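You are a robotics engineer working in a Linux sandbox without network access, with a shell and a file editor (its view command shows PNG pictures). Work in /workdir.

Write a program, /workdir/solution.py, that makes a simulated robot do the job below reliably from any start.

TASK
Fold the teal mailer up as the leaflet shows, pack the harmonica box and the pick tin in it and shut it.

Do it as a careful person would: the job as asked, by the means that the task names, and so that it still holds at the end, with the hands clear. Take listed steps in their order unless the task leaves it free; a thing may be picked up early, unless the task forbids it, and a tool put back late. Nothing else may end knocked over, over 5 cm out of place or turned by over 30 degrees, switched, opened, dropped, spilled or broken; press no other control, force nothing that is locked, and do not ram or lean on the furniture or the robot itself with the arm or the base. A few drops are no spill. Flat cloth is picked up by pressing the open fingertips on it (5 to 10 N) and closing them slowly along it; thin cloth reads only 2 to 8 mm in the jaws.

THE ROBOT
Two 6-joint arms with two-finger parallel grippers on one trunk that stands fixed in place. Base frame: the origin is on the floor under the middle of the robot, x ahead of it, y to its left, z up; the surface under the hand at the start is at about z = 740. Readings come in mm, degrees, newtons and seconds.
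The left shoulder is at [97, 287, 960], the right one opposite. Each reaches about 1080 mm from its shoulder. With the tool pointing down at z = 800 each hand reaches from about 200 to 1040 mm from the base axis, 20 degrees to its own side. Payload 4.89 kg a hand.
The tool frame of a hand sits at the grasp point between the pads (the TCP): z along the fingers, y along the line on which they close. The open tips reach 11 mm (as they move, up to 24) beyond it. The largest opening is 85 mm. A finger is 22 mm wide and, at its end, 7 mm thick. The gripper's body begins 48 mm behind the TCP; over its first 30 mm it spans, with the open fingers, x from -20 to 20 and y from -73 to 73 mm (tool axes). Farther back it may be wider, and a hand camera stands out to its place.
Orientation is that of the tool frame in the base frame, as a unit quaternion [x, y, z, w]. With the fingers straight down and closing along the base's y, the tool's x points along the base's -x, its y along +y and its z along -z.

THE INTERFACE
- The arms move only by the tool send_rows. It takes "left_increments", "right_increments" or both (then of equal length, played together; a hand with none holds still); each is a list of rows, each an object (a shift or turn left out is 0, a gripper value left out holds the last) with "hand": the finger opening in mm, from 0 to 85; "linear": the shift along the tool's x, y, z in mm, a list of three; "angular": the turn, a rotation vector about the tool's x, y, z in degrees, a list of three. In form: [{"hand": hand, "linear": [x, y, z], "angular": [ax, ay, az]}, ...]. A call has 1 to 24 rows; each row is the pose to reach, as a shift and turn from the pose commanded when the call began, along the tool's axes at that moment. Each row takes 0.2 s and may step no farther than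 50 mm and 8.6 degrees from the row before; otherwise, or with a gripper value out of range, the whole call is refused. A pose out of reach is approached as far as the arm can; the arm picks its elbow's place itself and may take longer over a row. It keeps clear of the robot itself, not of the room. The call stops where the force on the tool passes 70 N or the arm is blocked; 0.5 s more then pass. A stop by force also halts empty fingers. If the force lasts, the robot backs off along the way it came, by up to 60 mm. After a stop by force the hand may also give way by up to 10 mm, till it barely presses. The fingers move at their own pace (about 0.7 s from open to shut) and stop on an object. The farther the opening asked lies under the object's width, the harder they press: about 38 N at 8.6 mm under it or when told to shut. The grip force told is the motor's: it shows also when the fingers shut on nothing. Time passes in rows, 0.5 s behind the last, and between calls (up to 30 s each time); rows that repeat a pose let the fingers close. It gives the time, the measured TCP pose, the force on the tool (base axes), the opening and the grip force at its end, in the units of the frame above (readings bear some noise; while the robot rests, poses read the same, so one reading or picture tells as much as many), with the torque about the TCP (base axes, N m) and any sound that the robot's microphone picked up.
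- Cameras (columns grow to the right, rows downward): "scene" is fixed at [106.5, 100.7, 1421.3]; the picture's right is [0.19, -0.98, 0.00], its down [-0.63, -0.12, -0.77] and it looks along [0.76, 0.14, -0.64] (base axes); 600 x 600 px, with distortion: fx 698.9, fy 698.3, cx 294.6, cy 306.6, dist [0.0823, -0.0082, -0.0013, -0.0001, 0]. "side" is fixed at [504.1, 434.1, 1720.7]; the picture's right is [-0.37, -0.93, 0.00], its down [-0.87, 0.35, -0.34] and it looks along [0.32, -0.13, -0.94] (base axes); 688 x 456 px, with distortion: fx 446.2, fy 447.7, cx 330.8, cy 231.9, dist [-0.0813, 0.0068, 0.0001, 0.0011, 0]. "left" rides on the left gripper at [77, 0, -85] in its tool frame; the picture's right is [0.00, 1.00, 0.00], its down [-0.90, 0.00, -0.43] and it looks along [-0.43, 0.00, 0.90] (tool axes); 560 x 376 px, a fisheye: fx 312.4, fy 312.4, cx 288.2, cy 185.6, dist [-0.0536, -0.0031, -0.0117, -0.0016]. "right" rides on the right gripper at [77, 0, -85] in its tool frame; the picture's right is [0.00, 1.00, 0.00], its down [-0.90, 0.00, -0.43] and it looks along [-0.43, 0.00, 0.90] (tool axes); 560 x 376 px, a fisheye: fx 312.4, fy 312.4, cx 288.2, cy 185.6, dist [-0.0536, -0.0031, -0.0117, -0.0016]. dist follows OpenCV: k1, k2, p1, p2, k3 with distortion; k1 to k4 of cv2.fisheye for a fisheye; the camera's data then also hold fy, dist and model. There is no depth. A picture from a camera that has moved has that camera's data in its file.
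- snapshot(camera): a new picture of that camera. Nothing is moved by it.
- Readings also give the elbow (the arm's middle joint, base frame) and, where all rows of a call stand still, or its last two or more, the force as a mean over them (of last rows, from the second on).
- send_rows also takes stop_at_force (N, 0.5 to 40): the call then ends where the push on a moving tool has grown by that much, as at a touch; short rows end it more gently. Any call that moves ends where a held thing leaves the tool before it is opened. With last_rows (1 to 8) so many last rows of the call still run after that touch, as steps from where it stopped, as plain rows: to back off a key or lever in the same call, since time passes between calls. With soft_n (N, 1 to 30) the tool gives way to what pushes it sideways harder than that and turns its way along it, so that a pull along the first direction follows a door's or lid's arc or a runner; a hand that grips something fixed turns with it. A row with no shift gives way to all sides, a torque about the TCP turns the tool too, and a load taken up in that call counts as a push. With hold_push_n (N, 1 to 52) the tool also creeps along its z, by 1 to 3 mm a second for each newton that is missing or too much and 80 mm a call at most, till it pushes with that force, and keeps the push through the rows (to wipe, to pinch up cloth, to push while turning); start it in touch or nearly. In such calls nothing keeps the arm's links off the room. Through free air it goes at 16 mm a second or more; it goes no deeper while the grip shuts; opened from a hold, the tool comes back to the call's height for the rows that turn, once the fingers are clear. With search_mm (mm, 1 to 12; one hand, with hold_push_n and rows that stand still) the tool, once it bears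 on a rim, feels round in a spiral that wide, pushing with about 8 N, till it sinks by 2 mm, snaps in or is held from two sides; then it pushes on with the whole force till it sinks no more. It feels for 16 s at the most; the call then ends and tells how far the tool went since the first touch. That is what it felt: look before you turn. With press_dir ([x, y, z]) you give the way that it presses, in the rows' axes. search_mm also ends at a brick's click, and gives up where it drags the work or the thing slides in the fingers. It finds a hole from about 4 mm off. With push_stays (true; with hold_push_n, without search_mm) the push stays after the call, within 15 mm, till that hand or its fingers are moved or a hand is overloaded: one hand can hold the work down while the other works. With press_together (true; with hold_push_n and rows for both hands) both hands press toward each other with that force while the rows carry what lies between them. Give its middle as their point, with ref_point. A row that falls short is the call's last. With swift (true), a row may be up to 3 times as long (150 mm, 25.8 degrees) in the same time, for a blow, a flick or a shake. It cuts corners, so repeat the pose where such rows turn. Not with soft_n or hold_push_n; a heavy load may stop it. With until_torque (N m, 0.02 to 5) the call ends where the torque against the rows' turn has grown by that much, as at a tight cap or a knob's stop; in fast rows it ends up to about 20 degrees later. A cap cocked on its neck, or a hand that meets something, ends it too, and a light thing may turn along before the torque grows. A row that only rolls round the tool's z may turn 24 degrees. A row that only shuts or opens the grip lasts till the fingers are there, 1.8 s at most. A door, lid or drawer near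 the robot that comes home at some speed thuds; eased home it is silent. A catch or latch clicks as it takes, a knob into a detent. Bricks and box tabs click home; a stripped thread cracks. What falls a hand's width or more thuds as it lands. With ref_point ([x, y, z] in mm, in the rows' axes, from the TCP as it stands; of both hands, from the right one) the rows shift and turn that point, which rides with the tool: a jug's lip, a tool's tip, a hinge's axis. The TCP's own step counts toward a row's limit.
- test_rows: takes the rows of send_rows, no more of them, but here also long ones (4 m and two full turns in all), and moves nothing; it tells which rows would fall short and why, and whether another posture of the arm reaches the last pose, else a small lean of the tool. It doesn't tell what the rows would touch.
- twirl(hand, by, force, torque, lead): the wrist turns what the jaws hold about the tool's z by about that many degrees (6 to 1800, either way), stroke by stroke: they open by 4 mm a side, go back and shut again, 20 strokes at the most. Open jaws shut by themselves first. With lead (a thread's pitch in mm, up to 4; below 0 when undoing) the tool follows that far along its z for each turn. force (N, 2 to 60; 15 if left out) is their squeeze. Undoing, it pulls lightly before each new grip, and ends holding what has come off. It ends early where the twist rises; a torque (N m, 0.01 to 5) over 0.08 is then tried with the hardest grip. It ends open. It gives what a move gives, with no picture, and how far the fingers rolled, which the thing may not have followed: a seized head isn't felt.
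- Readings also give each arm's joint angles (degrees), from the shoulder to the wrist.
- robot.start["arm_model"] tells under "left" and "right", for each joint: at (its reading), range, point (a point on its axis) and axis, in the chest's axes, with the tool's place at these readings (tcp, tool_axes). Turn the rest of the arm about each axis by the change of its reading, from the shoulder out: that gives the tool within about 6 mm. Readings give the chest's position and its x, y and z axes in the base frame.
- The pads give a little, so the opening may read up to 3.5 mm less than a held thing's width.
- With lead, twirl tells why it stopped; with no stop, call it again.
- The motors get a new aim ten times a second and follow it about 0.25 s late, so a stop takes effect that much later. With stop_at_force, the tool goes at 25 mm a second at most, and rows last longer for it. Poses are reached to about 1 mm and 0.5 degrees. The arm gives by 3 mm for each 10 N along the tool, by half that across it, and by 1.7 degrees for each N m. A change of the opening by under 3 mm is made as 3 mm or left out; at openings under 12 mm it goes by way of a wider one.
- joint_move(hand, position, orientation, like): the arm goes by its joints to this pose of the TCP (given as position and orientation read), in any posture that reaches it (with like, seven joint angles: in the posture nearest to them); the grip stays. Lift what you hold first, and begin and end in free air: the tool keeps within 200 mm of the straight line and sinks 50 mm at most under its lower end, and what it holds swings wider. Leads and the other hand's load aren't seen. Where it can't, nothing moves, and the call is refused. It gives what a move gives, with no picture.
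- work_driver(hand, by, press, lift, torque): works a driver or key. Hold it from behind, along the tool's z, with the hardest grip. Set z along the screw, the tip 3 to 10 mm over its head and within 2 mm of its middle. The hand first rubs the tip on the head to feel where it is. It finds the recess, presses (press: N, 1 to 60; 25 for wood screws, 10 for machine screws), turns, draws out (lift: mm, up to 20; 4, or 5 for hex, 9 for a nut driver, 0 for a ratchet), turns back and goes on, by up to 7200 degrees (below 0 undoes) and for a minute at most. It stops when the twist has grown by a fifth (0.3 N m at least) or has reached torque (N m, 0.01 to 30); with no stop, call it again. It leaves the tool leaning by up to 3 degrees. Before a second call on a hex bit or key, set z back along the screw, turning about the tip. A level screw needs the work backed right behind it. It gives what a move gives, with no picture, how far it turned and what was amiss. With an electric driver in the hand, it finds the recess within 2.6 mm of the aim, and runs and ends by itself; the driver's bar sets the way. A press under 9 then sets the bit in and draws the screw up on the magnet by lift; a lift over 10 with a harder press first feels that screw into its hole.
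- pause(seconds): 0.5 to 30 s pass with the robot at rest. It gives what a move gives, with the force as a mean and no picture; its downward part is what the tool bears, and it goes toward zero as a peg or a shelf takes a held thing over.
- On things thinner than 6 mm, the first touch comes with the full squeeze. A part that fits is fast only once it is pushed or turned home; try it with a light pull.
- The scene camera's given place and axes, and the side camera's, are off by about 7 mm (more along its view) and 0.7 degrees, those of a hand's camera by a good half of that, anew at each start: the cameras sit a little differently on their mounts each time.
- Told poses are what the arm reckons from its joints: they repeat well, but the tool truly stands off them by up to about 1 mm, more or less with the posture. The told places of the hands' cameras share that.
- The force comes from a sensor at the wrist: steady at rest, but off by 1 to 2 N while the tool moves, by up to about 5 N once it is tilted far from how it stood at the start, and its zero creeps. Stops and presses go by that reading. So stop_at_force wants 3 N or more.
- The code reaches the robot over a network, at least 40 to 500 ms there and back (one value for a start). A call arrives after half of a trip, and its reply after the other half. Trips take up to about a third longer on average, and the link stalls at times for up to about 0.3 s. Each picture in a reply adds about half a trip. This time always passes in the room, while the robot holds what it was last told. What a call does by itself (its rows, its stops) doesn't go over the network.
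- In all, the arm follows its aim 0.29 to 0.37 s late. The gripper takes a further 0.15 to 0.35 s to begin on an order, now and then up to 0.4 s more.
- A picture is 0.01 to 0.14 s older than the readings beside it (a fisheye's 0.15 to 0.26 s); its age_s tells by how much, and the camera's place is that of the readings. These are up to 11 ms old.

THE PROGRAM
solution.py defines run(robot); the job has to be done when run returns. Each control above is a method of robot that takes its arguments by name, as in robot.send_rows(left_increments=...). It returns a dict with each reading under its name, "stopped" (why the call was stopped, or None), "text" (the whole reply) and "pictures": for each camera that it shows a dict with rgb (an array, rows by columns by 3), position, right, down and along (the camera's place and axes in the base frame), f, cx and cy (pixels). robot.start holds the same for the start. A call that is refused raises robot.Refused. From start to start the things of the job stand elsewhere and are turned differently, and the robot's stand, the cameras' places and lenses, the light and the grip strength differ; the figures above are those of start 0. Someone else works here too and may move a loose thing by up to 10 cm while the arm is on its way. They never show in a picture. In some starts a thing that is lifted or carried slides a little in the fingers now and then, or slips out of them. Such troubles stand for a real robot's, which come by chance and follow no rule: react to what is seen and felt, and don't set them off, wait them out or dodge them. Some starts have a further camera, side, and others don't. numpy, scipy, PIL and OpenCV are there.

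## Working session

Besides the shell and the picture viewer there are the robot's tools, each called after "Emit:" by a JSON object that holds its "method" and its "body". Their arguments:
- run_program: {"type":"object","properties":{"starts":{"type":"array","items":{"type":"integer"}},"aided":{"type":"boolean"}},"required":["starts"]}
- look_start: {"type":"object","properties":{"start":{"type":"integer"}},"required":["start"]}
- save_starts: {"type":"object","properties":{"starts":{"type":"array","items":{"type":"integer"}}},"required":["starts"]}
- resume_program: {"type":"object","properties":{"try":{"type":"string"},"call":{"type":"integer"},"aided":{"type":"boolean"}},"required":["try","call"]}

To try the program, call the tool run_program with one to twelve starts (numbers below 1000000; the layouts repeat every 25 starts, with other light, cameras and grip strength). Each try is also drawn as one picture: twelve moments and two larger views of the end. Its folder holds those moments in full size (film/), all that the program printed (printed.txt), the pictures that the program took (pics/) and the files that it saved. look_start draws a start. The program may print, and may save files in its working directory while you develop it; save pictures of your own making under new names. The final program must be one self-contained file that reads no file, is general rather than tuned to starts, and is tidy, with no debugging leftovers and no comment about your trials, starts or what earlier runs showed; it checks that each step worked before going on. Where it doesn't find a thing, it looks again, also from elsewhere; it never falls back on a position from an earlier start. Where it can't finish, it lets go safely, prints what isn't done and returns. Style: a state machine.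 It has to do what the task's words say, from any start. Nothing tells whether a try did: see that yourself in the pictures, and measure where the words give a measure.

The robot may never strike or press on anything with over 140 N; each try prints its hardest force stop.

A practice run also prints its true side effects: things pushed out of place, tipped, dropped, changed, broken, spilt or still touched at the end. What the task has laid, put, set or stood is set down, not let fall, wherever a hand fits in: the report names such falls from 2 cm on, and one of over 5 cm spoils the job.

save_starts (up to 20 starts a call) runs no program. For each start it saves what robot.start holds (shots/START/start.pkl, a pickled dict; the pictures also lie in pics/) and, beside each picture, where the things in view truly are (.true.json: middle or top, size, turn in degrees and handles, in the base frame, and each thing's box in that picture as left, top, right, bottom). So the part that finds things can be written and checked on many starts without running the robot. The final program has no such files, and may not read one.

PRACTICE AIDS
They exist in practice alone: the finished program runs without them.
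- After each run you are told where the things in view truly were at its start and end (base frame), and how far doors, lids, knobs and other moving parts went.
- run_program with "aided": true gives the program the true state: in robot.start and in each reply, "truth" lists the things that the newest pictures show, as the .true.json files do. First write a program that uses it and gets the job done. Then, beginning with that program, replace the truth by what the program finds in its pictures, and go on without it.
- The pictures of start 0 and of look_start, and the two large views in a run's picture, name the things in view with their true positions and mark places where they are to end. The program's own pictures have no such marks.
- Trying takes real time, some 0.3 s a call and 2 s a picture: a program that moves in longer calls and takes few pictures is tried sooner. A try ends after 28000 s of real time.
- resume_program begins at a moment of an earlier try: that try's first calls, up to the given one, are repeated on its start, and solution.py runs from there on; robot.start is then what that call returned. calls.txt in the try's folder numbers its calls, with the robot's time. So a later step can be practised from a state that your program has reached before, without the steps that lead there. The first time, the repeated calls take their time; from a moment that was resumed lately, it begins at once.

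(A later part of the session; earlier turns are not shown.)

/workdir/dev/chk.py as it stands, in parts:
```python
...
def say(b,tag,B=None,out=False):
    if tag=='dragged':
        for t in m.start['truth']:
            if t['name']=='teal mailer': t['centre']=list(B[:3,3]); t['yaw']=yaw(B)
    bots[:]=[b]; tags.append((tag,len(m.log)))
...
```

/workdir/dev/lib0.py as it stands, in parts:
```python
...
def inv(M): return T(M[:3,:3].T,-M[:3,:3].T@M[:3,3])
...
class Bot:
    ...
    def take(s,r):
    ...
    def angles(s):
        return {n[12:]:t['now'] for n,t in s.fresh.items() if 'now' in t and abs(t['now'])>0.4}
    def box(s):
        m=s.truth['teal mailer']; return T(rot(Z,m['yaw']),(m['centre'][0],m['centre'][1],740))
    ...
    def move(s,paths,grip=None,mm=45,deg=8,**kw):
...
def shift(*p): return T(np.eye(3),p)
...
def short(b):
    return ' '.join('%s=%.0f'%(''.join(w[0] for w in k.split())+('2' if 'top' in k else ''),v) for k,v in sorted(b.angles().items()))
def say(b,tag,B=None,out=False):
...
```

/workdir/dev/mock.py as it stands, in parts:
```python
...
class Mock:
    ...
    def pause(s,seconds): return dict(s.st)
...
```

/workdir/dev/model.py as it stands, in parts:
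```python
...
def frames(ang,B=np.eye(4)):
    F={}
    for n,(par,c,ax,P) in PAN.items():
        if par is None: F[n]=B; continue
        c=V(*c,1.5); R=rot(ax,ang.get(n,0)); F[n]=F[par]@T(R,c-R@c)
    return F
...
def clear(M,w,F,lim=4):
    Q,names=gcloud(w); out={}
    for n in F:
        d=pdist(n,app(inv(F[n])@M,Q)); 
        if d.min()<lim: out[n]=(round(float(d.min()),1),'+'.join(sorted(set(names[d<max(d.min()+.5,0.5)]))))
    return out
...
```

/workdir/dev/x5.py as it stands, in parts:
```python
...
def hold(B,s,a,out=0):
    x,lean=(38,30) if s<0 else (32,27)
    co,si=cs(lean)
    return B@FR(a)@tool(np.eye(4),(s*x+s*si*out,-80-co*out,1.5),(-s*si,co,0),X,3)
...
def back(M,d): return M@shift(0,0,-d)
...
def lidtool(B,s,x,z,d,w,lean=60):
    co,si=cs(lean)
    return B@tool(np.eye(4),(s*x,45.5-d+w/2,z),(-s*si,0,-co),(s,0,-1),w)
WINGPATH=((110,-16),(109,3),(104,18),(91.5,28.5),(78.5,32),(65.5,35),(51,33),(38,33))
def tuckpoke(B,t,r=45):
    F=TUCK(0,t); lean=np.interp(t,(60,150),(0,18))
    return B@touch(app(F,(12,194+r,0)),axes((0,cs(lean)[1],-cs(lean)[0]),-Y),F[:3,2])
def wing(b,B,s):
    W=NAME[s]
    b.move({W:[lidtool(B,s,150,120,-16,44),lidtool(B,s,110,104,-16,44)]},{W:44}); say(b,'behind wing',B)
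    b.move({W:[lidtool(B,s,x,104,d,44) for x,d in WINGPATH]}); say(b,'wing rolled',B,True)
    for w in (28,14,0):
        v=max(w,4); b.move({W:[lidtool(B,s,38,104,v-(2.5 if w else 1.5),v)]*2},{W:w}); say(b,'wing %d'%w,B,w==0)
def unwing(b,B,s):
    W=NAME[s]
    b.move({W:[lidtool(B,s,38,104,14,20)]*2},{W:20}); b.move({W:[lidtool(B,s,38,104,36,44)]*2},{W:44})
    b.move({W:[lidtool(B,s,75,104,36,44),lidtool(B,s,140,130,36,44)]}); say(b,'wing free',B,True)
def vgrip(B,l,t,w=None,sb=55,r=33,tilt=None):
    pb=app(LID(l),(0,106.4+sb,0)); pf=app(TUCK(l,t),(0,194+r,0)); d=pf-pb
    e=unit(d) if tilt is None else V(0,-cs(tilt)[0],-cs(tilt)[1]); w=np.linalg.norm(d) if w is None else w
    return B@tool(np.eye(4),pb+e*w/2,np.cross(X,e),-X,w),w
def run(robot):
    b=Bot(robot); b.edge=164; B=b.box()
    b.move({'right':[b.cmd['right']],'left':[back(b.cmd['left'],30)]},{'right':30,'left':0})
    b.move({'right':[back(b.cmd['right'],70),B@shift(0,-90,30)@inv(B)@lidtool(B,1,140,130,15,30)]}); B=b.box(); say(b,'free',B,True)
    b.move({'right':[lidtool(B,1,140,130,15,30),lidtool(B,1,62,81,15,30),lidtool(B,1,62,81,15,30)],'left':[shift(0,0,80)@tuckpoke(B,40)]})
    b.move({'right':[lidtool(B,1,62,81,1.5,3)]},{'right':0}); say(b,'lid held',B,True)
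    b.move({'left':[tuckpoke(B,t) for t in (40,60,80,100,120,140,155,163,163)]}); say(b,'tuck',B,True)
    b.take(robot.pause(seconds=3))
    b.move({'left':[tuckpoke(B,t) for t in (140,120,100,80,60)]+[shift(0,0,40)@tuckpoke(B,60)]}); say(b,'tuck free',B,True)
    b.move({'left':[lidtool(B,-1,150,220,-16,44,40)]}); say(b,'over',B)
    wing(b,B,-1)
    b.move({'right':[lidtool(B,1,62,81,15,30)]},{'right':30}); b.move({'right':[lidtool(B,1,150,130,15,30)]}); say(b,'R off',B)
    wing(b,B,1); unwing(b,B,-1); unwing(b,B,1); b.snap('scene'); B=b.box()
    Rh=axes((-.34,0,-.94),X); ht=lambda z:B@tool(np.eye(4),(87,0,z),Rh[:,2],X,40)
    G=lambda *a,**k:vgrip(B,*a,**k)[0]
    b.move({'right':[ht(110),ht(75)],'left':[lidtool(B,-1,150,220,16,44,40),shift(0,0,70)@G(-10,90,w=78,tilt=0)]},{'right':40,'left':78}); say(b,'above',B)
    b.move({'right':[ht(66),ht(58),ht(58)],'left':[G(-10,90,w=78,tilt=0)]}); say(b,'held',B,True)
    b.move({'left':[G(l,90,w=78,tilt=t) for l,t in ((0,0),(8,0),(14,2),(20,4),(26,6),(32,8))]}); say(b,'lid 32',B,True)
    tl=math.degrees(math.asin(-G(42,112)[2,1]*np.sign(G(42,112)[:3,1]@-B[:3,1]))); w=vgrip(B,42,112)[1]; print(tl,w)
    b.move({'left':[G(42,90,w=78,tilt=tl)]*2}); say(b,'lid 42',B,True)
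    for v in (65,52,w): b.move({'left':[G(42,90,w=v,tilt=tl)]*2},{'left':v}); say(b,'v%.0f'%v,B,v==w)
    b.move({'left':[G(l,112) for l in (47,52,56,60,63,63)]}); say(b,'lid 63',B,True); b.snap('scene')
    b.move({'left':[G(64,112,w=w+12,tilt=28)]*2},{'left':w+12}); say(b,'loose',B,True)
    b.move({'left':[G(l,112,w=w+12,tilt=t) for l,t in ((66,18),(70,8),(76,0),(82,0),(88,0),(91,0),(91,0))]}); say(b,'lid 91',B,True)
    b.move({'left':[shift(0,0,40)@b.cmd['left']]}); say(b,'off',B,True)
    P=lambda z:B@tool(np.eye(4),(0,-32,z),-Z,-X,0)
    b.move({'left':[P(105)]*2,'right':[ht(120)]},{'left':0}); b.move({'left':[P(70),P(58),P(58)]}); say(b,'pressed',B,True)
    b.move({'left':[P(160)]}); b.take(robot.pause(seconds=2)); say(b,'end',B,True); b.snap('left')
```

```bash
cd /workdir; head -14 runs/017_start2/log.txt | sed -E 's/ (lbe|lfe|rbe|rfe|low|row|lwt2|rwt2|liw|riw)=[0-9]+//g'; grep -i -E "stopp|IK" runs/017_start2/printed.txt;  tail -45 runs/017_start2/calls.txt | tr '\n' ';' | sed 's/ s send_rows//g'
```

```text
free t=145 box[-0.  0.  1.] y0.0 t0 FL[-1.4 -2.8  0.2] FR[-1.2  1.5  0.6] w0.0/30.0 fw=90 llw=1 l=1 tf=56
lid held t=151 box[-4.6  2.8  2. ] y-1.0 t0 FL[ 0.2 -0.6  0.4] FR[-1.   2.   2.4] w0.0/3.1 bw=91 fw=90 l=-1 rlw=-1 tf=56
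tuck t=154 box[-4.6  2.8  2. ] y-1.0 t0 FL[-0.5 -3.7  1.2] FR[0.1 3.8 1.1] w0.0/3.1 bw=91 fw=90 llw=1 l=-1 rlw=-1 tf=160
tuck free t=159 box[-3.8  1.6  2. ] y-1.0 t0 FL[ 0.1  0.1 -0.7] FR[-0.6  1.7  0.7] w0.0/3.1 bw=91 fw=90 llw=1 l=-1 rlw=-1 tf=93
over t=162 box[-4.   0.6  2. ] y0.0 t0 FL[ 1.  -0.5 -1.1] FR[-0.6  2.1  1. ] w0.0/3.1 bw=91 fw=90 llw=1 l=-1 rlw=-0 tf=93
behind wing t=164 box[-4.   0.6  2. ] y0.0 t0 FL[ 0.  -1.8 -0.1] FR[-0.3  1.9  0.4] w44.4/2.9 bw=91 llw=1 l=-1 tf=93
wing rolled t=166 box[ 20.4 -24.5   2. ] y25.0 t0 FL[-2.   0.   1.1] FR[1.9 0.8 0.6] w44.4/6.7 bw=91 llw=8 l=-2 rlw=25 tf=93
wing 28 t=167 box[ 17.6 -23.    2. ] y23.0 t0 FL[-0.4  0.1  0.1] FR[0.1 0.9 0.3] w28.1/6.5 bw=91 llw=4 l=-1 rlw=23 tf=93
wing 14 t=168 box[ 13.1 -19.3   2. ] y18.0 t0 FL[ 0.5 -1.   0. ] FR[0.5 1.1 0.6] w13.9/5.5 bw=91 llw=3 l=-2 rlw=19 tf=93
wing 0 t=170 box[ 10.3 -17.8   2. ] y16.0 t0 FL[ 0.2 -0.9  0.1] FR[0.3 1.2 0.6] w0.0/5.3 bw=91 llw=6 l=-2 rlw=17 tf=93
R off t=173 box[ 10.3 -17.8   2. ] y16.0 t0 FL[ 1.  -1.7  0.1] FR[-0.8  2.2  0. ] w0.0/30.0 bw=91 llw=2 rlw=9 tf=92
behind wing t=174 box[  6.2 -18.2   2. ] y17.0 t0 FL[ 0.7 -1.9  0.4] FR[-0.3  1.8  0.3] w0.0/43.9 bw=91 llw=2 rlw=9 tf=92
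wing rolled t=176 box[-71.4 -60.6   2. ] y14.0 t0 FL[ 1.8 -1.6 -0.6] FR[0.3 2.1 0.9] w0.0/43.9 bw=91 llw=1 l=1 rlw=9 tf=92
wing 28 t=178 box[-72.3 -60.4   1. ] y14.0 t0 FL[ 1.3 -1.8 -0.4] FR[-0.6  2.2  0.5] w0.0/28.1 bw=91 llw=1 l=1 rlw=9 tf=92
82 141.8 s snapshot;83 143.3;84 145.4;85 149.7;86 151.1;87 153.8;88 157.4 s pause;89 159.2;90 162.5;91 164.0;92 166.3;93 167.3;94 168.4;95 170.1;96 171.4;97 172.6;98 173.7;99 176.0;100 177.7;101 179.3;102 181.0;103 182.1;104 183.1;105 184.4;106 186.1;107 187.7;108 189.0;109 189.1 s snapshot;110 192.0;111 193.6;112 195.4;113 196.5;114 198.2;115 199.8;116 200.9;117 202.8;118 202.9 s snapshot;119 204.0;120 206.4;121 207.3;122 208.6;123 209.8;124 211.1;125 213.8 s pause;126 213.9 s snapshot;
```

View /workdir/runs/017_start2/film.png

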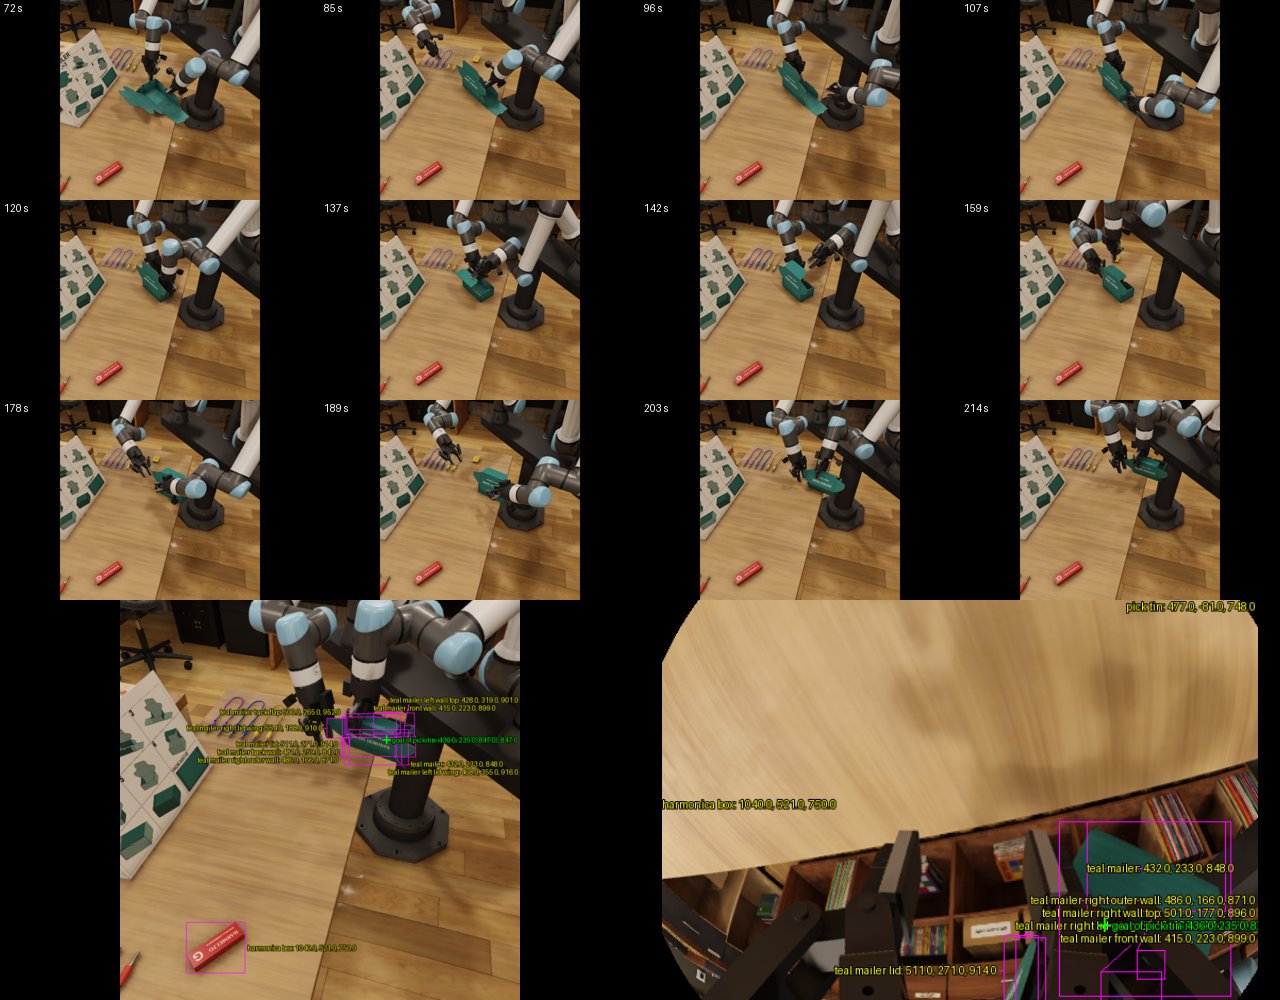

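```bash
cd /workdir/dev
python3 - <<'E'
s=open('x5.py').read()
a=s.index("    b.move({'right':[b.cmd['right']],'left'"); e=s.index("    wing(b,B,1); unwing")
s=s[:a]+'''    b.move({'right':[b.cmd['right']],'left':[back(b.cmd['left'],30)]},{'right':20}); B=b.box()
    b.move({'right':[hold(B,1,90)],'left':[lidtool(B,-1,150,220,30,44,40)]}); b.move({'right':[hold(B,1,90)]},{'right':0}); say(b,'held',B,True)
    wing(b,B,-1)
    b.move({'right':[hold(B,1,90)]},{'right':30})
    b.move({'right':[hold(B,1,90,90),shift(0,0,60)@B@shift(70,0,0)@inv(B)@tuckpoke(B,40),shift(0,0,40)@tuckpoke(B,40)]}); say(b,'R over',B)
    b.move({'right':[shift(0,0,40)@tuckpoke(B,40)]},{'right':0})
    b.move({'right':[tuckpoke(B,t) for t in (40,60,80,100,120,140,155,161,161)]}); say(b,'tuck',B,True)
    b.take(robot.pause(seconds=3))
    b.move({'right':[tuckpoke(B,t) for t in (140,120,100,80,60)]+[shift(0,0,40)@tuckpoke(B,60)]}); say(b,'tuck free',B,True)
    b.move({'right':[lidtool(B,1,150,220,-16,44,40)]}); say(b,'over',B)
'''+s[e:]
s=s.replace("(12,194+r,0)","(0,194+r,0)").replace("WINGPATH=((110,-16),(109,3),(104,18),(91.5,28.5),(78.5,32),(65.5,35),(51,33),(38,33))","WINGPATH=((110,-16),(109,6),(104,22),(91.5,32),(78.5,35),(65.5,35),(51,32),(40,31))")
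s=s.replace("lidtool(B,s,38,104,v-(2.5 if w else 1.5),v)","lidtool(B,s,45,np.interp(w,(0,28),(88,98)),v-(2.5 if w else 1.5),v)").replace("lidtool(B,s,38,104,14,20)","lidtool(B,s,45,90,16,20)").replace("lidtool(B,s,38,104,36,44)","lidtool(B,s,45,100,38,44)").replace("lidtool(B,s,75,104,36,44),lidtool(B,s,140,130,36,44)","lidtool(B,s,75,104,38,44),lidtool(B,s,140,130,38,44)")
s=s.replace("; print(tl,w)","")
open('x6.py','w').write(s)
l=open('lib0.py').read()
l=l.replace("sorted(b.angles().items()))","sorted(b.angles().items()) if not (80<v<100 and ('wall' in k or 'ear' in k)))")
open('lib0.py','w').write(l)
E
python3 chk.py x6.py 2 623 190 -82 "B@TUCK(10,60)@tool(np.eye(4),(-30,277,1.5),-Y,-X,3)" "hold(B,1,90)" | cut -c1-130 | head -22
cat > ../tmp/c1.py <<'E'
import sys; sys.path.insert(0,'/workdir/dev')
from model import *
g={}; exec(open('/workdir/solution.py').read(),g); globals().update({k:v for k,v in g.items() if k not in globals()})
I=np.eye(4); A=dict(front=90,back=90,**{k+s:90 for k in ('fear','bear','out','top','in') for s in 'LR'})
for t in (140,155,161,166): print(t,clear(lidtool(I,-1,45,88,2.5,4),4,frames({**A,'tuck':t,'wingL':178})))
E
python3 ../tmp/c1.py
```

```text
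clock 67.89999999999998 calls 39
held       hands   67gg table L[144. 140. 151.] R[ 31.  61. 142.] [ -23   14  104  106   52 -109] [ 29  45  87 143  65 -67] 15 0
behind wing hands  165gg table L[ 94.  69. 144.] R[ 31.  61. 142.] [ -24   35  103  113   34 -119] [ 29  45  87 143  65 -67] 8 0
wing rolled hands   85gg table L[ 94.  69. 144.] R[ 31.  61. 142.] [ -18   31  113  127   31 -109] [ 29  45  87 143  65 -67] 4 0
wing 28    hands   89gg table L[ 88.  64. 139.] R[ 31.  61. 142.] [ -19   32  113  127   32 -111] [ 29  45  87 143  65 -67] 1 0
wing 14    hands   93gg table L[ 83.  59. 134.] R[ 31.  61. 142.] [ -19   33  112  127   32 -111] [ 29  45  87 143  65 -67] 1 0
wing 0     hands   98gg table L[ 79.  54. 129.] R[ 31.  61. 142.] [ -19   34  111  128   32 -110] [ 29  45  87 143  65 -67] 1 0
R over     hands   91gg table L[ 79.  54. 129.] R[ 32.  61. 142.] [ -19   34  111  128   32 -110] [37 56 29 85 90 29] 0 9
tuck       hands   35gg table L[ 79.  54. 129.] R[101. 133. 160.] [ -19   34  111  128   32 -110] [ 40  49  67 131 100  31] 0 10
tuck free  hands   44gg table L[ 79.  54. 129.] R[110. 142. 160.] [ -19   34  111  128   32 -110] [37 54 35 89 90 29] 0 10
over       hands  116gg table L[ 79.  54. 129.] R[210. 234. 160.] [ -19   34  111  128   32 -110] [ 14  40  69 114  50 -83] 0 10
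behind wing hands  145gg table L[ 79.  54. 129.] R[ 94.  69. 144.] [ -19   34  111  128   32 -110] [ 12  53  77 137  30 -82] 0 7
wing rolled hands   77gg table L[ 79.  54. 129.] R[ 94.  69. 144.] [ -19   34  111  128   32 -110] [ 18  52  82 151  31 -70] 0 5
wing 28    hands   80gg table L[ 79.  54. 129.] R[ 88.  64. 139.] [ -19   34  111  128   32 -110] [ 18  52  83 151  31 -71] 0 1
wing 14    hands   79gg table L[ 79.  54. 129.] R[ 83.  59. 134.] [ -19   34  111  128   32 -110] [ 17  53  81 151  31 -72] 0 1
wing 0     hands   79gg table L[ 79.  54. 129.] R[ 79.  54. 129.] [ -19   34  111  128   32 -110] [ 17  54  81 150  31 -72] 0 1
wing free  hands   80gg table L[ 80.  56. 131.] R[ 79.  54. 129.] [ -28   26  111  106   36 -127] [ 17  54  81 150  31 -72] 8 0
wing free  hands  177gg table L[120. 108. 180.] R[ 80.  56. 131.] [ -28   26  111  106   36 -127] [ 10  44  90 137  30 -86] 0 6
above      hands   63gA table L[140. 129. 201.] R[ 71. 102. 160.] [  9  22  94 116  90 -73] [ 26  43  80 130  71 -71] 9 7
held       hands   37gg table L[116. 148. 230.] R[ 54.  85. 160.] [  9  27  99 126  90 -73] [ 26  45  81 132  71 -71] 5 1
lid 32     hands   35gg table L[ 98. 129. 217.] R[ 54.  85. 160.] [ 11  22 111 141  93 -71] [ 26  45  81 132  71 -71] 4 0
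lid 42     hands   35gg table L[ 92. 123. 211.] R[ 54.  85. 160.] [ 12  22 113 143  93 -71] [ 26  45  81 132  71 -71] 2 0
140 {'lid': (-0.0, 'pad'), 'wingL': (-0.1, 'pad')}
155 {'lid': (-0.0, 'pad'), 'tuck': (2.1, 'spr'), 'wingL': (-0.1, 'pad')}
161 {'lid': (-0.0, 'pad'), 'tuck': (-0.4, 'pad'), 'wingL': (-0.1, 'pad')}
166 {'lid': (-0.0, 'pad'), 'tuck': (-1.5, 'pad'), 'wingL': (-0.1, 'pad')}
```

```bash
cd /workdir; ls; wc -l dev/*.py
```

```text
dev
pics
runs
shots
solution.py
start0
tmp
   29 dev/chk.py
   25 dev/e1.py
   32 dev/e2.py
   16 dev/e3.py
   54 dev/e4.py
  158 dev/lib0.py
   28 dev/mock.py
  110 dev/model.py
   83 dev/x1.py
   31 dev/x2.py
   32 dev/x3.py
   62 dev/x4.py
   66 dev/x5.py
   66 dev/x6.py
  792 total
```

```bash
cd /workdir; cat dev/lib0.py; cat dev/x6.py
```

```text
import math, time, pickle
import numpy as np, cv2
from scipy.spatial.transform import Rotation as Rot
np.set_printoptions(precision=1,suppress=True,linewidth=200)
HANDS=('left','right')
Z=np.array([0,0,1.])
def V(*a): return np.array(a,float)
def unit(v):
    v=np.asarray(v,float); return v/np.linalg.norm(v)
def rot(axis,deg): return Rot.from_rotvec(unit(axis)*math.radians(deg)).as_matrix()
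def T(R=np.eye(3),p=(0,0,0)):
    M=np.eye(4); M[:3,:3]=R; M[:3,3]=p; return M
def inv(M): return T(M[:3,:3].T,-M[:3,:3].T@M[:3,3])
def app(M,P): return np.asarray(P,float)@M[:3,:3].T+M[:3,3]
def rotvec(R): return np.degrees(Rot.from_matrix(R).as_rotvec())
def axes(z,x):
    z=unit(z); x=np.asarray(x,float); x=unit(x-z*(x@z)); return np.column_stack([x,np.cross(z,x),z])
def blend(A,B,t):
    return T(A[:3,:3]@Rot.from_rotvec(t*Rot.from_matrix(A[:3,:3].T@B[:3,:3]).as_rotvec()).as_matrix(),A[:3,3]*(1-t)+B[:3,3]*t)
def tipz(w): return -32.8+math.sqrt(57.5**2-(w/2-5.7)**2)
def project(p,P):
    d=np.asarray(P,float)-p['position']
    x=d@p['right'];y=d@p['down'];z=d@p['along']
    k=p['dist']
    if p['model']=='fisheye':
        r=np.hypot(x,y)+1e-9; t=np.arctan2(r,z); t2=t*t
        td=t*(1+k[0]*t2+k[1]*t2**2+k[2]*t2**3+k[3]*t2**4)
        u=x/r*td;v=y/r*td
    else:
        a=x/z;b=y/z;r2=a*a+b*b;f=1+k[0]*r2+k[1]*r2**2+k[4]*r2**3
        u=a*f+2*k[2]*a*b+k[3]*(r2+2*a*a); v=b*f+k[2]*(r2+2*b*b)+2*k[3]*a*b
    return np.stack([p['f']*u+p['cx'],p['fy']*v+p['cy']],-1)
LIM=np.array([[-170,170],[-95,112],[2,164],[-66,273],[-170,170],[-175,175]],float)
def ik(h,M):
    s=1 if h=='left' else -1
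    base=V(60,420*s,960); zt=M[:3,2]; W=M[:3,3]-242*zt-base
    phi=math.atan2(W[1],W[0])+s*math.asin(min(1,134/math.hypot(W[0],W[1])))
    e=V(math.cos(phi),math.sin(phi),0); n=V(-e[1],e[0],0)
    sd=zt@n; a5=np.cross(unit(zt-sd*n),n); W1=W-100*a5
    re,rz=W1@e,W1[2]; d=math.hypot(re,rz)
    q4=math.acos(np.clip((d*d-425**2-392**2)/(2*425*392),-1,1))
    q2=math.atan2(re,rz)-math.atan2(392*math.sin(q4),425+392*math.cos(q4))
    th=math.atan2(a5@e,a5[2])
    if th<-math.pi/2: th+=2*math.pi
    q7=-s*math.atan2(np.cross(-a5,M[:3,0])@zt,-a5@M[:3,0])
    q=np.degrees([-s*phi,q2,q4,math.pi/2+q2+q4-th,math.pi/2+s*math.asin(sd),q7])
    sh=base-138*s*n; e1=sh+425*(math.sin(q2)*e+math.cos(q2)*Z); e2=e1+131*s*n
    w0=e2+392*(math.sin(q2+q4)*e+math.cos(q2+q4)*Z); w1=w0-127*s*n
    return q,817-d,[sh,e1,e2,w0,w1,w1+100*a5]
class Bot:
    def __init__(s,robot):
        s.r=robot; s.last=robot.start; s.truth={}
        s.cmd={h:s.pose(h) for h in HANDS}
        s.take(robot.start); s.n=0
    def pose(s,h):
        return T(Rot.from_quat(s.last[h+'_orientation']).as_matrix(),s.last[h+'_position'])
    def take(s,r):
        s.last={**s.last,**r}
        tr=r.get('truth')
        if r.get('heard'): print('HEARD',r['heard']); log('HEARD',r['heard'])
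        if tr:
            if isinstance(tr,dict): tr=tr.get('things',[])
            s.fresh={t['name']:t for t in tr}
            s.truth.update(s.fresh)
        return r
    def angles(s):
        return {n[12:]:t['now'] for n,t in s.fresh.items() if 'now' in t and abs(t['now'])>0.4}
    def box(s):
        m=s.truth['teal mailer']; return T(rot(Z,m['yaw']),(m['centre'][0],m['centre'][1],740))
    def snap(s,c):
        r=s.take(s.r.snapshot(camera=c)); return r['pictures'][c]
    def move(s,paths,grip=None,mm=45,deg=8,**kw):
        grip=grip or {}
        n=max(len(v) for v in paths.values())
        paths={h:[s.cmd[h]]+list(v)+[v[-1]]*(n-len(v)) for h,v in paths.items()}
        rows={h:[] for h in paths}
        for i in range(n):
            k=1
            for h,v in paths.items():
                D=inv(v[i])@v[i+1]
                k=max(k,math.ceil(np.linalg.norm(D[:3,3])/mm),math.ceil(np.linalg.norm(rotvec(D[:3,:3]))/deg))
            for h,v in paths.items():
                rows[h]+=[blend(v[i],v[i+1],(j+1)/k) for j in range(k)]
        N=len(next(iter(rows.values())))
        for h in rows:
            for M in rows[h]:
                q,sl,_=ik(h,M)
                if sl<3 or (q<LIM[:,0]).any() or (q>LIM[:,1]).any(): print('IK?',h,q,sl); break
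        for a in range(0,N,24):
            args={}
            for h in rows:
                out=[]
                for M in rows[h][a:a+24]:
                    D=inv(s.cmd[h])@M
                    row={'linear':[float(x) for x in D[:3,3]],'angular':[float(x) for x in rotvec(D[:3,:3])]}
                    if h in grip and a==0: row['hand']=float(grip[h])
                    out.append(row)
                args[h+'_increments']=out
            r=s.take(s.r.send_rows(**args,**kw))
            for h in rows: s.cmd[h]=rows[h][a:a+24][-1]
            short=[k for k in r if 'out of reach' in k]
            if r['stopped'] or short:
                print('stopped:',(r['stopped'] or '')[:70],[r[k] for k in short])
                for h in rows: s.cmd[h]=s.pose(h)
                return r
        return r
    def rep(s,tag,h):
        B=s.box(); P=inv(B)@s.pose(h); C=inv(B)@s.cmd[h]
        print(tag,h,'t=%.1f'%s.last['clock'],'pos',P[:3,3],'err',P[:3,3]-C[:3,3],'F',B[:3,:3].T@s.last[h+'_force'],'w',s.last[h+'_opening'],s.angles())
def tool(B,tip,z,x,w=0,off=(0,0)):
    R=axes(z,x); return B@T(R,np.asarray(tip,float)-R@V(off[0],off[1],tipz(w)))
def cs(a): return math.cos(math.radians(a)),math.sin(math.radians(a))
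def poke(B,p,z,x,d,w=0):
    R=axes(z,x); l=R.T@unit(d)
    off=(11*np.clip(l[0]*8,-1,1),(7+w/2)*np.clip(l[1]*8,-1,1))
    return tool(B,p,z,x,w,off)
X=V(1,0,0); Y=V(0,1,0)
TB=T(rot(Z,-135),(0,0,740))
def about(c,axis,deg):
    R=rot(axis,deg); c=np.asarray(c,float); return T(R,c-R@c)
def shift(*p): return T(np.eye(3),p)
def steps(a,b,d):
    return np.linspace(a,b,max(1,math.ceil(abs(b-a)/d))+1)[1:]
def yaw(M): return math.degrees(math.atan2(M[1,0],M[0,0]))
def wrap(a): return (a+180)%360-180
def down(p,a,w=0): return tool(np.eye(4),p,-Z,rot(Z,a)@X,w)
def touch(p,R,n,w=0):
    l=R.T@unit(n); k=np.clip(l*8,-1,1)
    return T(R,np.asarray(p,float)-R@V(11*k[0],(7+w/2)*k[1],tipz(w)))
def FR(a): return about((0,-45.5,1.5),-X,a)
def BK(a): return about((0,45.5,1.5),X,a)
LOG=[]
def log(*a):
    open('log.txt','a').write(' '.join(str(x) for x in a)+'\n')
def short(b):
    return ' '.join('%s=%.0f'%(''.join(w[0] for w in k.split())+('2' if 'top' in k else ''),v) for k,v in sorted(b.angles().items()) if not (80<v<100 and ('wall' in k or 'ear' in k)))
def say(b,tag,B=None,out=False):
    m=b.truth['teal mailer']; B=b.box() if B is None else B; R=B[:3,:3].T
    t='%s t=%.0f box%s y%.1f t%s FL%s FR%s w%.1f/%.1f %s'%(tag,b.last['clock'],app(inv(B),m['centre']),wrap(m['yaw']-yaw(B)),m['tilt'],R@b.last['left_force'],R@b.last['right_force'],b.last['left_opening'],b.last['right_opening'],short(b))
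    log(t)
    if out: print(t)
def prepare(b,D=58,U=560):
    edge=round(min((t['centre'][0]-t['centre'][1])/2**.5 for t in b.r.start['truth'] if t['name']=='yellow patch plug')-347)
    b.edge=edge
    tin=b.truth['pick tin']; a=wrap(tin['yaw']-200); a=200+(a+90)%180-90
    c=V(*tin['centre'][:2],743); park=app(TB,(-280,edge+230,3))
    G=lambda p,a,z:down(p+z*Z,a,39)
    B=b.box(); goal=TB@shift(-U,edge+D,0); turn=wrap(yaw(goal)-yaw(B))
    P=lambda B,z:B@down((0,50,3+z),180+turn/2-yaw(goal),85)
    b.move({'right':[G(c,a,70),G(c,a,0),G(c,a,0)],'left':[P(B,150)]},{'right':70,'left':85})
    b.move({'right':[G(c,a,0)]*2},{'right':33})
    b.move({'right':[G(c,a,30),G(park,225,30),G(park,225,5),G(park,225,0),G(park,225,0)]})
    b.move({'right':[G(park,225,0)]},{'right':60})
    b.move({'right':[G(park,225,160)],'left':[P(B,10)]})
    def at(p,a): return T(rot(Z,a),app(TB,(p[0],edge+p[1],0)))@shift(0,-50,0)
    mid=(-U-35,D+40)
    b.move({'left':[P(B,0),P(B,-6),P(B,-6)]}); say(b,'press')
    b.move({'left':[P(at(mid,yaw(B)),-6),P(at(mid,yaw(goal)),-6),P(goal,-6),P(goal,-6),P(goal,60)]},mm=25,deg=6); say(b,'dragged',goal,True)
NAME={1:'right',-1:'left'}
def hold(B,s,a,out=0):
    x,lean=(38,30) if s<0 else (32,27)
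    co,si=cs(lean)
    return B@FR(a)@tool(np.eye(4),(s*x+s*si*out,-80-co*out,1.5),(-s*si,co,0),X,3)
def leanR(s,a): return axes((-s*cs(a)[1],0,-cs(a)[0]),-Y)
def back(M,d): return M@shift(0,0,-d)
def LID(l): return BK(90)@about((0,106.4,1.5),X,l)
def TUCK(l,t): return LID(l)@about((0,194,1.5),X,t)
def ear(B,s,F,e,a,lean=58,hh=27):
    r=np.interp(a,(60,85,125,150),(30,24,24,28))
    co,si=cs(a); n=F[:3,:3]@V(-s*si,0,co)
    return B@touch(app(F,(s*(80+r*co+1.5*si),e*(45.5+hh),1.5+r*si-1.5*co)),leanR(s,lean),n)
def flap(B,s,a,r,lean,y=-15):
    co,si=cs(a)
    return B@touch((s*(83.1+r*co+1.5*si),y,1.5+r*si-1.5*co),leanR(s,lean),(-s*si,0,co))
def inner(B,s,x,z,w,lean=0,y=-10): return B@tool(np.eye(4),(s*x,y,z),leanR(s,lean)[:,2],-Y,w,off=(0,s*w/2))
def lidtool(B,s,x,z,d,w,lean=60):
    co,si=cs(lean)
    return B@tool(np.eye(4),(s*x,45.5-d+w/2,z),(-s*si,0,-co),(s,0,-1),w)
WINGPATH=((110,-16),(109,6),(104,22),(91.5,32),(78.5,35),(65.5,35),(51,32),(40,31))
def tuckpoke(B,t,r=45):
    F=TUCK(0,t); lean=np.interp(t,(60,150),(0,18))
    return B@touch(app(F,(0,194+r,0)),axes((0,cs(lean)[1],-cs(lean)[0]),-Y),F[:3,2])
def wing(b,B,s):
    W=NAME[s]
    b.move({W:[lidtool(B,s,150,120,-16,44),lidtool(B,s,110,104,-16,44)]},{W:44}); say(b,'behind wing',B)
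    b.move({W:[lidtool(B,s,x,104,d,44) for x,d in WINGPATH]}); say(b,'wing rolled',B,True)
    for w in (28,14,0):
        v=max(w,4); b.move({W:[lidtool(B,s,45,np.interp(w,(0,28),(88,98)),v-(2.5 if w else 1.5),v)]*2},{W:w}); say(b,'wing %d'%w,B,w==0)
def unwing(b,B,s):
    W=NAME[s]
    b.move({W:[lidtool(B,s,45,90,16,20)]*2},{W:20}); b.move({W:[lidtool(B,s,45,100,38,44)]*2},{W:44})
    b.move({W:[lidtool(B,s,75,104,38,44),lidtool(B,s,140,130,38,44)]}); say(b,'wing free',B,True)
def vgrip(B,l,t,w=None,sb=55,r=33,tilt=None):
    pb=app(LID(l),(0,106.4+sb,0)); pf=app(TUCK(l,t),(0,194+r,0)); d=pf-pb
    e=unit(d) if tilt is None else V(0,-cs(tilt)[0],-cs(tilt)[1]); w=np.linalg.norm(d) if w is None else w
    return B@tool(np.eye(4),pb+e*w/2,np.cross(X,e),-X,w),w
def run(robot):
    b=Bot(robot); b.edge=164; B=b.box()
    b.move({'right':[b.cmd['right']],'left':[back(b.cmd['left'],30)]},{'right':20}); B=b.box()
    b.move({'right':[hold(B,1,90)],'left':[lidtool(B,-1,150,220,30,44,40)]}); b.move({'right':[hold(B,1,90)]},{'right':0}); say(b,'held',B,True)
    wing(b,B,-1)
    b.move({'right':[hold(B,1,90)]},{'right':30})
    b.move({'right':[hold(B,1,90,90),shift(0,0,60)@B@shift(70,0,0)@inv(B)@tuckpoke(B,40),shift(0,0,40)@tuckpoke(B,40)]}); say(b,'R over',B)
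    b.move({'right':[shift(0,0,40)@tuckpoke(B,40)]},{'right':0})
    b.move({'right':[tuckpoke(B,t) for t in (40,60,80,100,120,140,155,161,161)]}); say(b,'tuck',B,True)
    b.take(robot.pause(seconds=3))
    b.move({'right':[tuckpoke(B,t) for t in (140,120,100,80,60)]+[shift(0,0,40)@tuckpoke(B,60)]}); say(b,'tuck free',B,True)
    b.move({'right':[lidtool(B,1,150,220,-16,44,40)]}); say(b,'over',B)
    wing(b,B,1); unwing(b,B,-1); unwing(b,B,1); b.snap('scene'); B=b.box()
    Rh=axes((-.34,0,-.94),X); ht=lambda z:B@tool(np.eye(4),(87,0,z),Rh[:,2],X,40)
    G=lambda *a,**k:vgrip(B,*a,**k)[0]
    b.move({'right':[ht(110),ht(75)],'left':[lidtool(B,-1,150,220,16,44,40),shift(0,0,70)@G(-10,90,w=78,tilt=0)]},{'right':40,'left':78}); say(b,'above',B)
    b.move({'right':[ht(66),ht(58),ht(58)],'left':[G(-10,90,w=78,tilt=0)]}); say(b,'held',B,True)
    b.move({'left':[G(l,90,w=78,tilt=t) for l,t in ((0,0),(8,0),(14,2),(20,4),(26,6),(32,8))]}); say(b,'lid 32',B,True)
    tl=math.degrees(math.asin(-G(42,112)[2,1]*np.sign(G(42,112)[:3,1]@-B[:3,1]))); w=vgrip(B,42,112)[1]
    b.move({'left':[G(42,90,w=78,tilt=tl)]*2}); say(b,'lid 42',B,True)
    for v in (65,52,w): b.move({'left':[G(42,90,w=v,tilt=tl)]*2},{'left':v}); say(b,'v%.0f'%v,B,v==w)
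    b.move({'left':[G(l,112) for l in (47,52,56,60,63,63)]}); say(b,'lid 63',B,True); b.snap('scene')
    b.move({'left':[G(64,112,w=w+12,tilt=28)]*2},{'left':w+12}); say(b,'loose',B,True)
    b.move({'left':[G(l,112,w=w+12,tilt=t) for l,t in ((66,18),(70,8),(76,0),(82,0),(88,0),(91,0),(91,0))]}); say(b,'lid 91',B,True)
    b.move({'left':[shift(0,0,40)@b.cmd['left']]}); say(b,'off',B,True)
    P=lambda z:B@tool(np.eye(4),(0,-32,z),-Z,-X,0)
    b.move({'left':[P(105)]*2,'right':[ht(120)]},{'left':0}); b.move({'left':[P(70),P(58),P(58)]}); say(b,'pressed',B,True)
    b.move({'left':[P(160)]}); b.take(robot.pause(seconds=2)); say(b,'end',B,True); b.snap('left')
```

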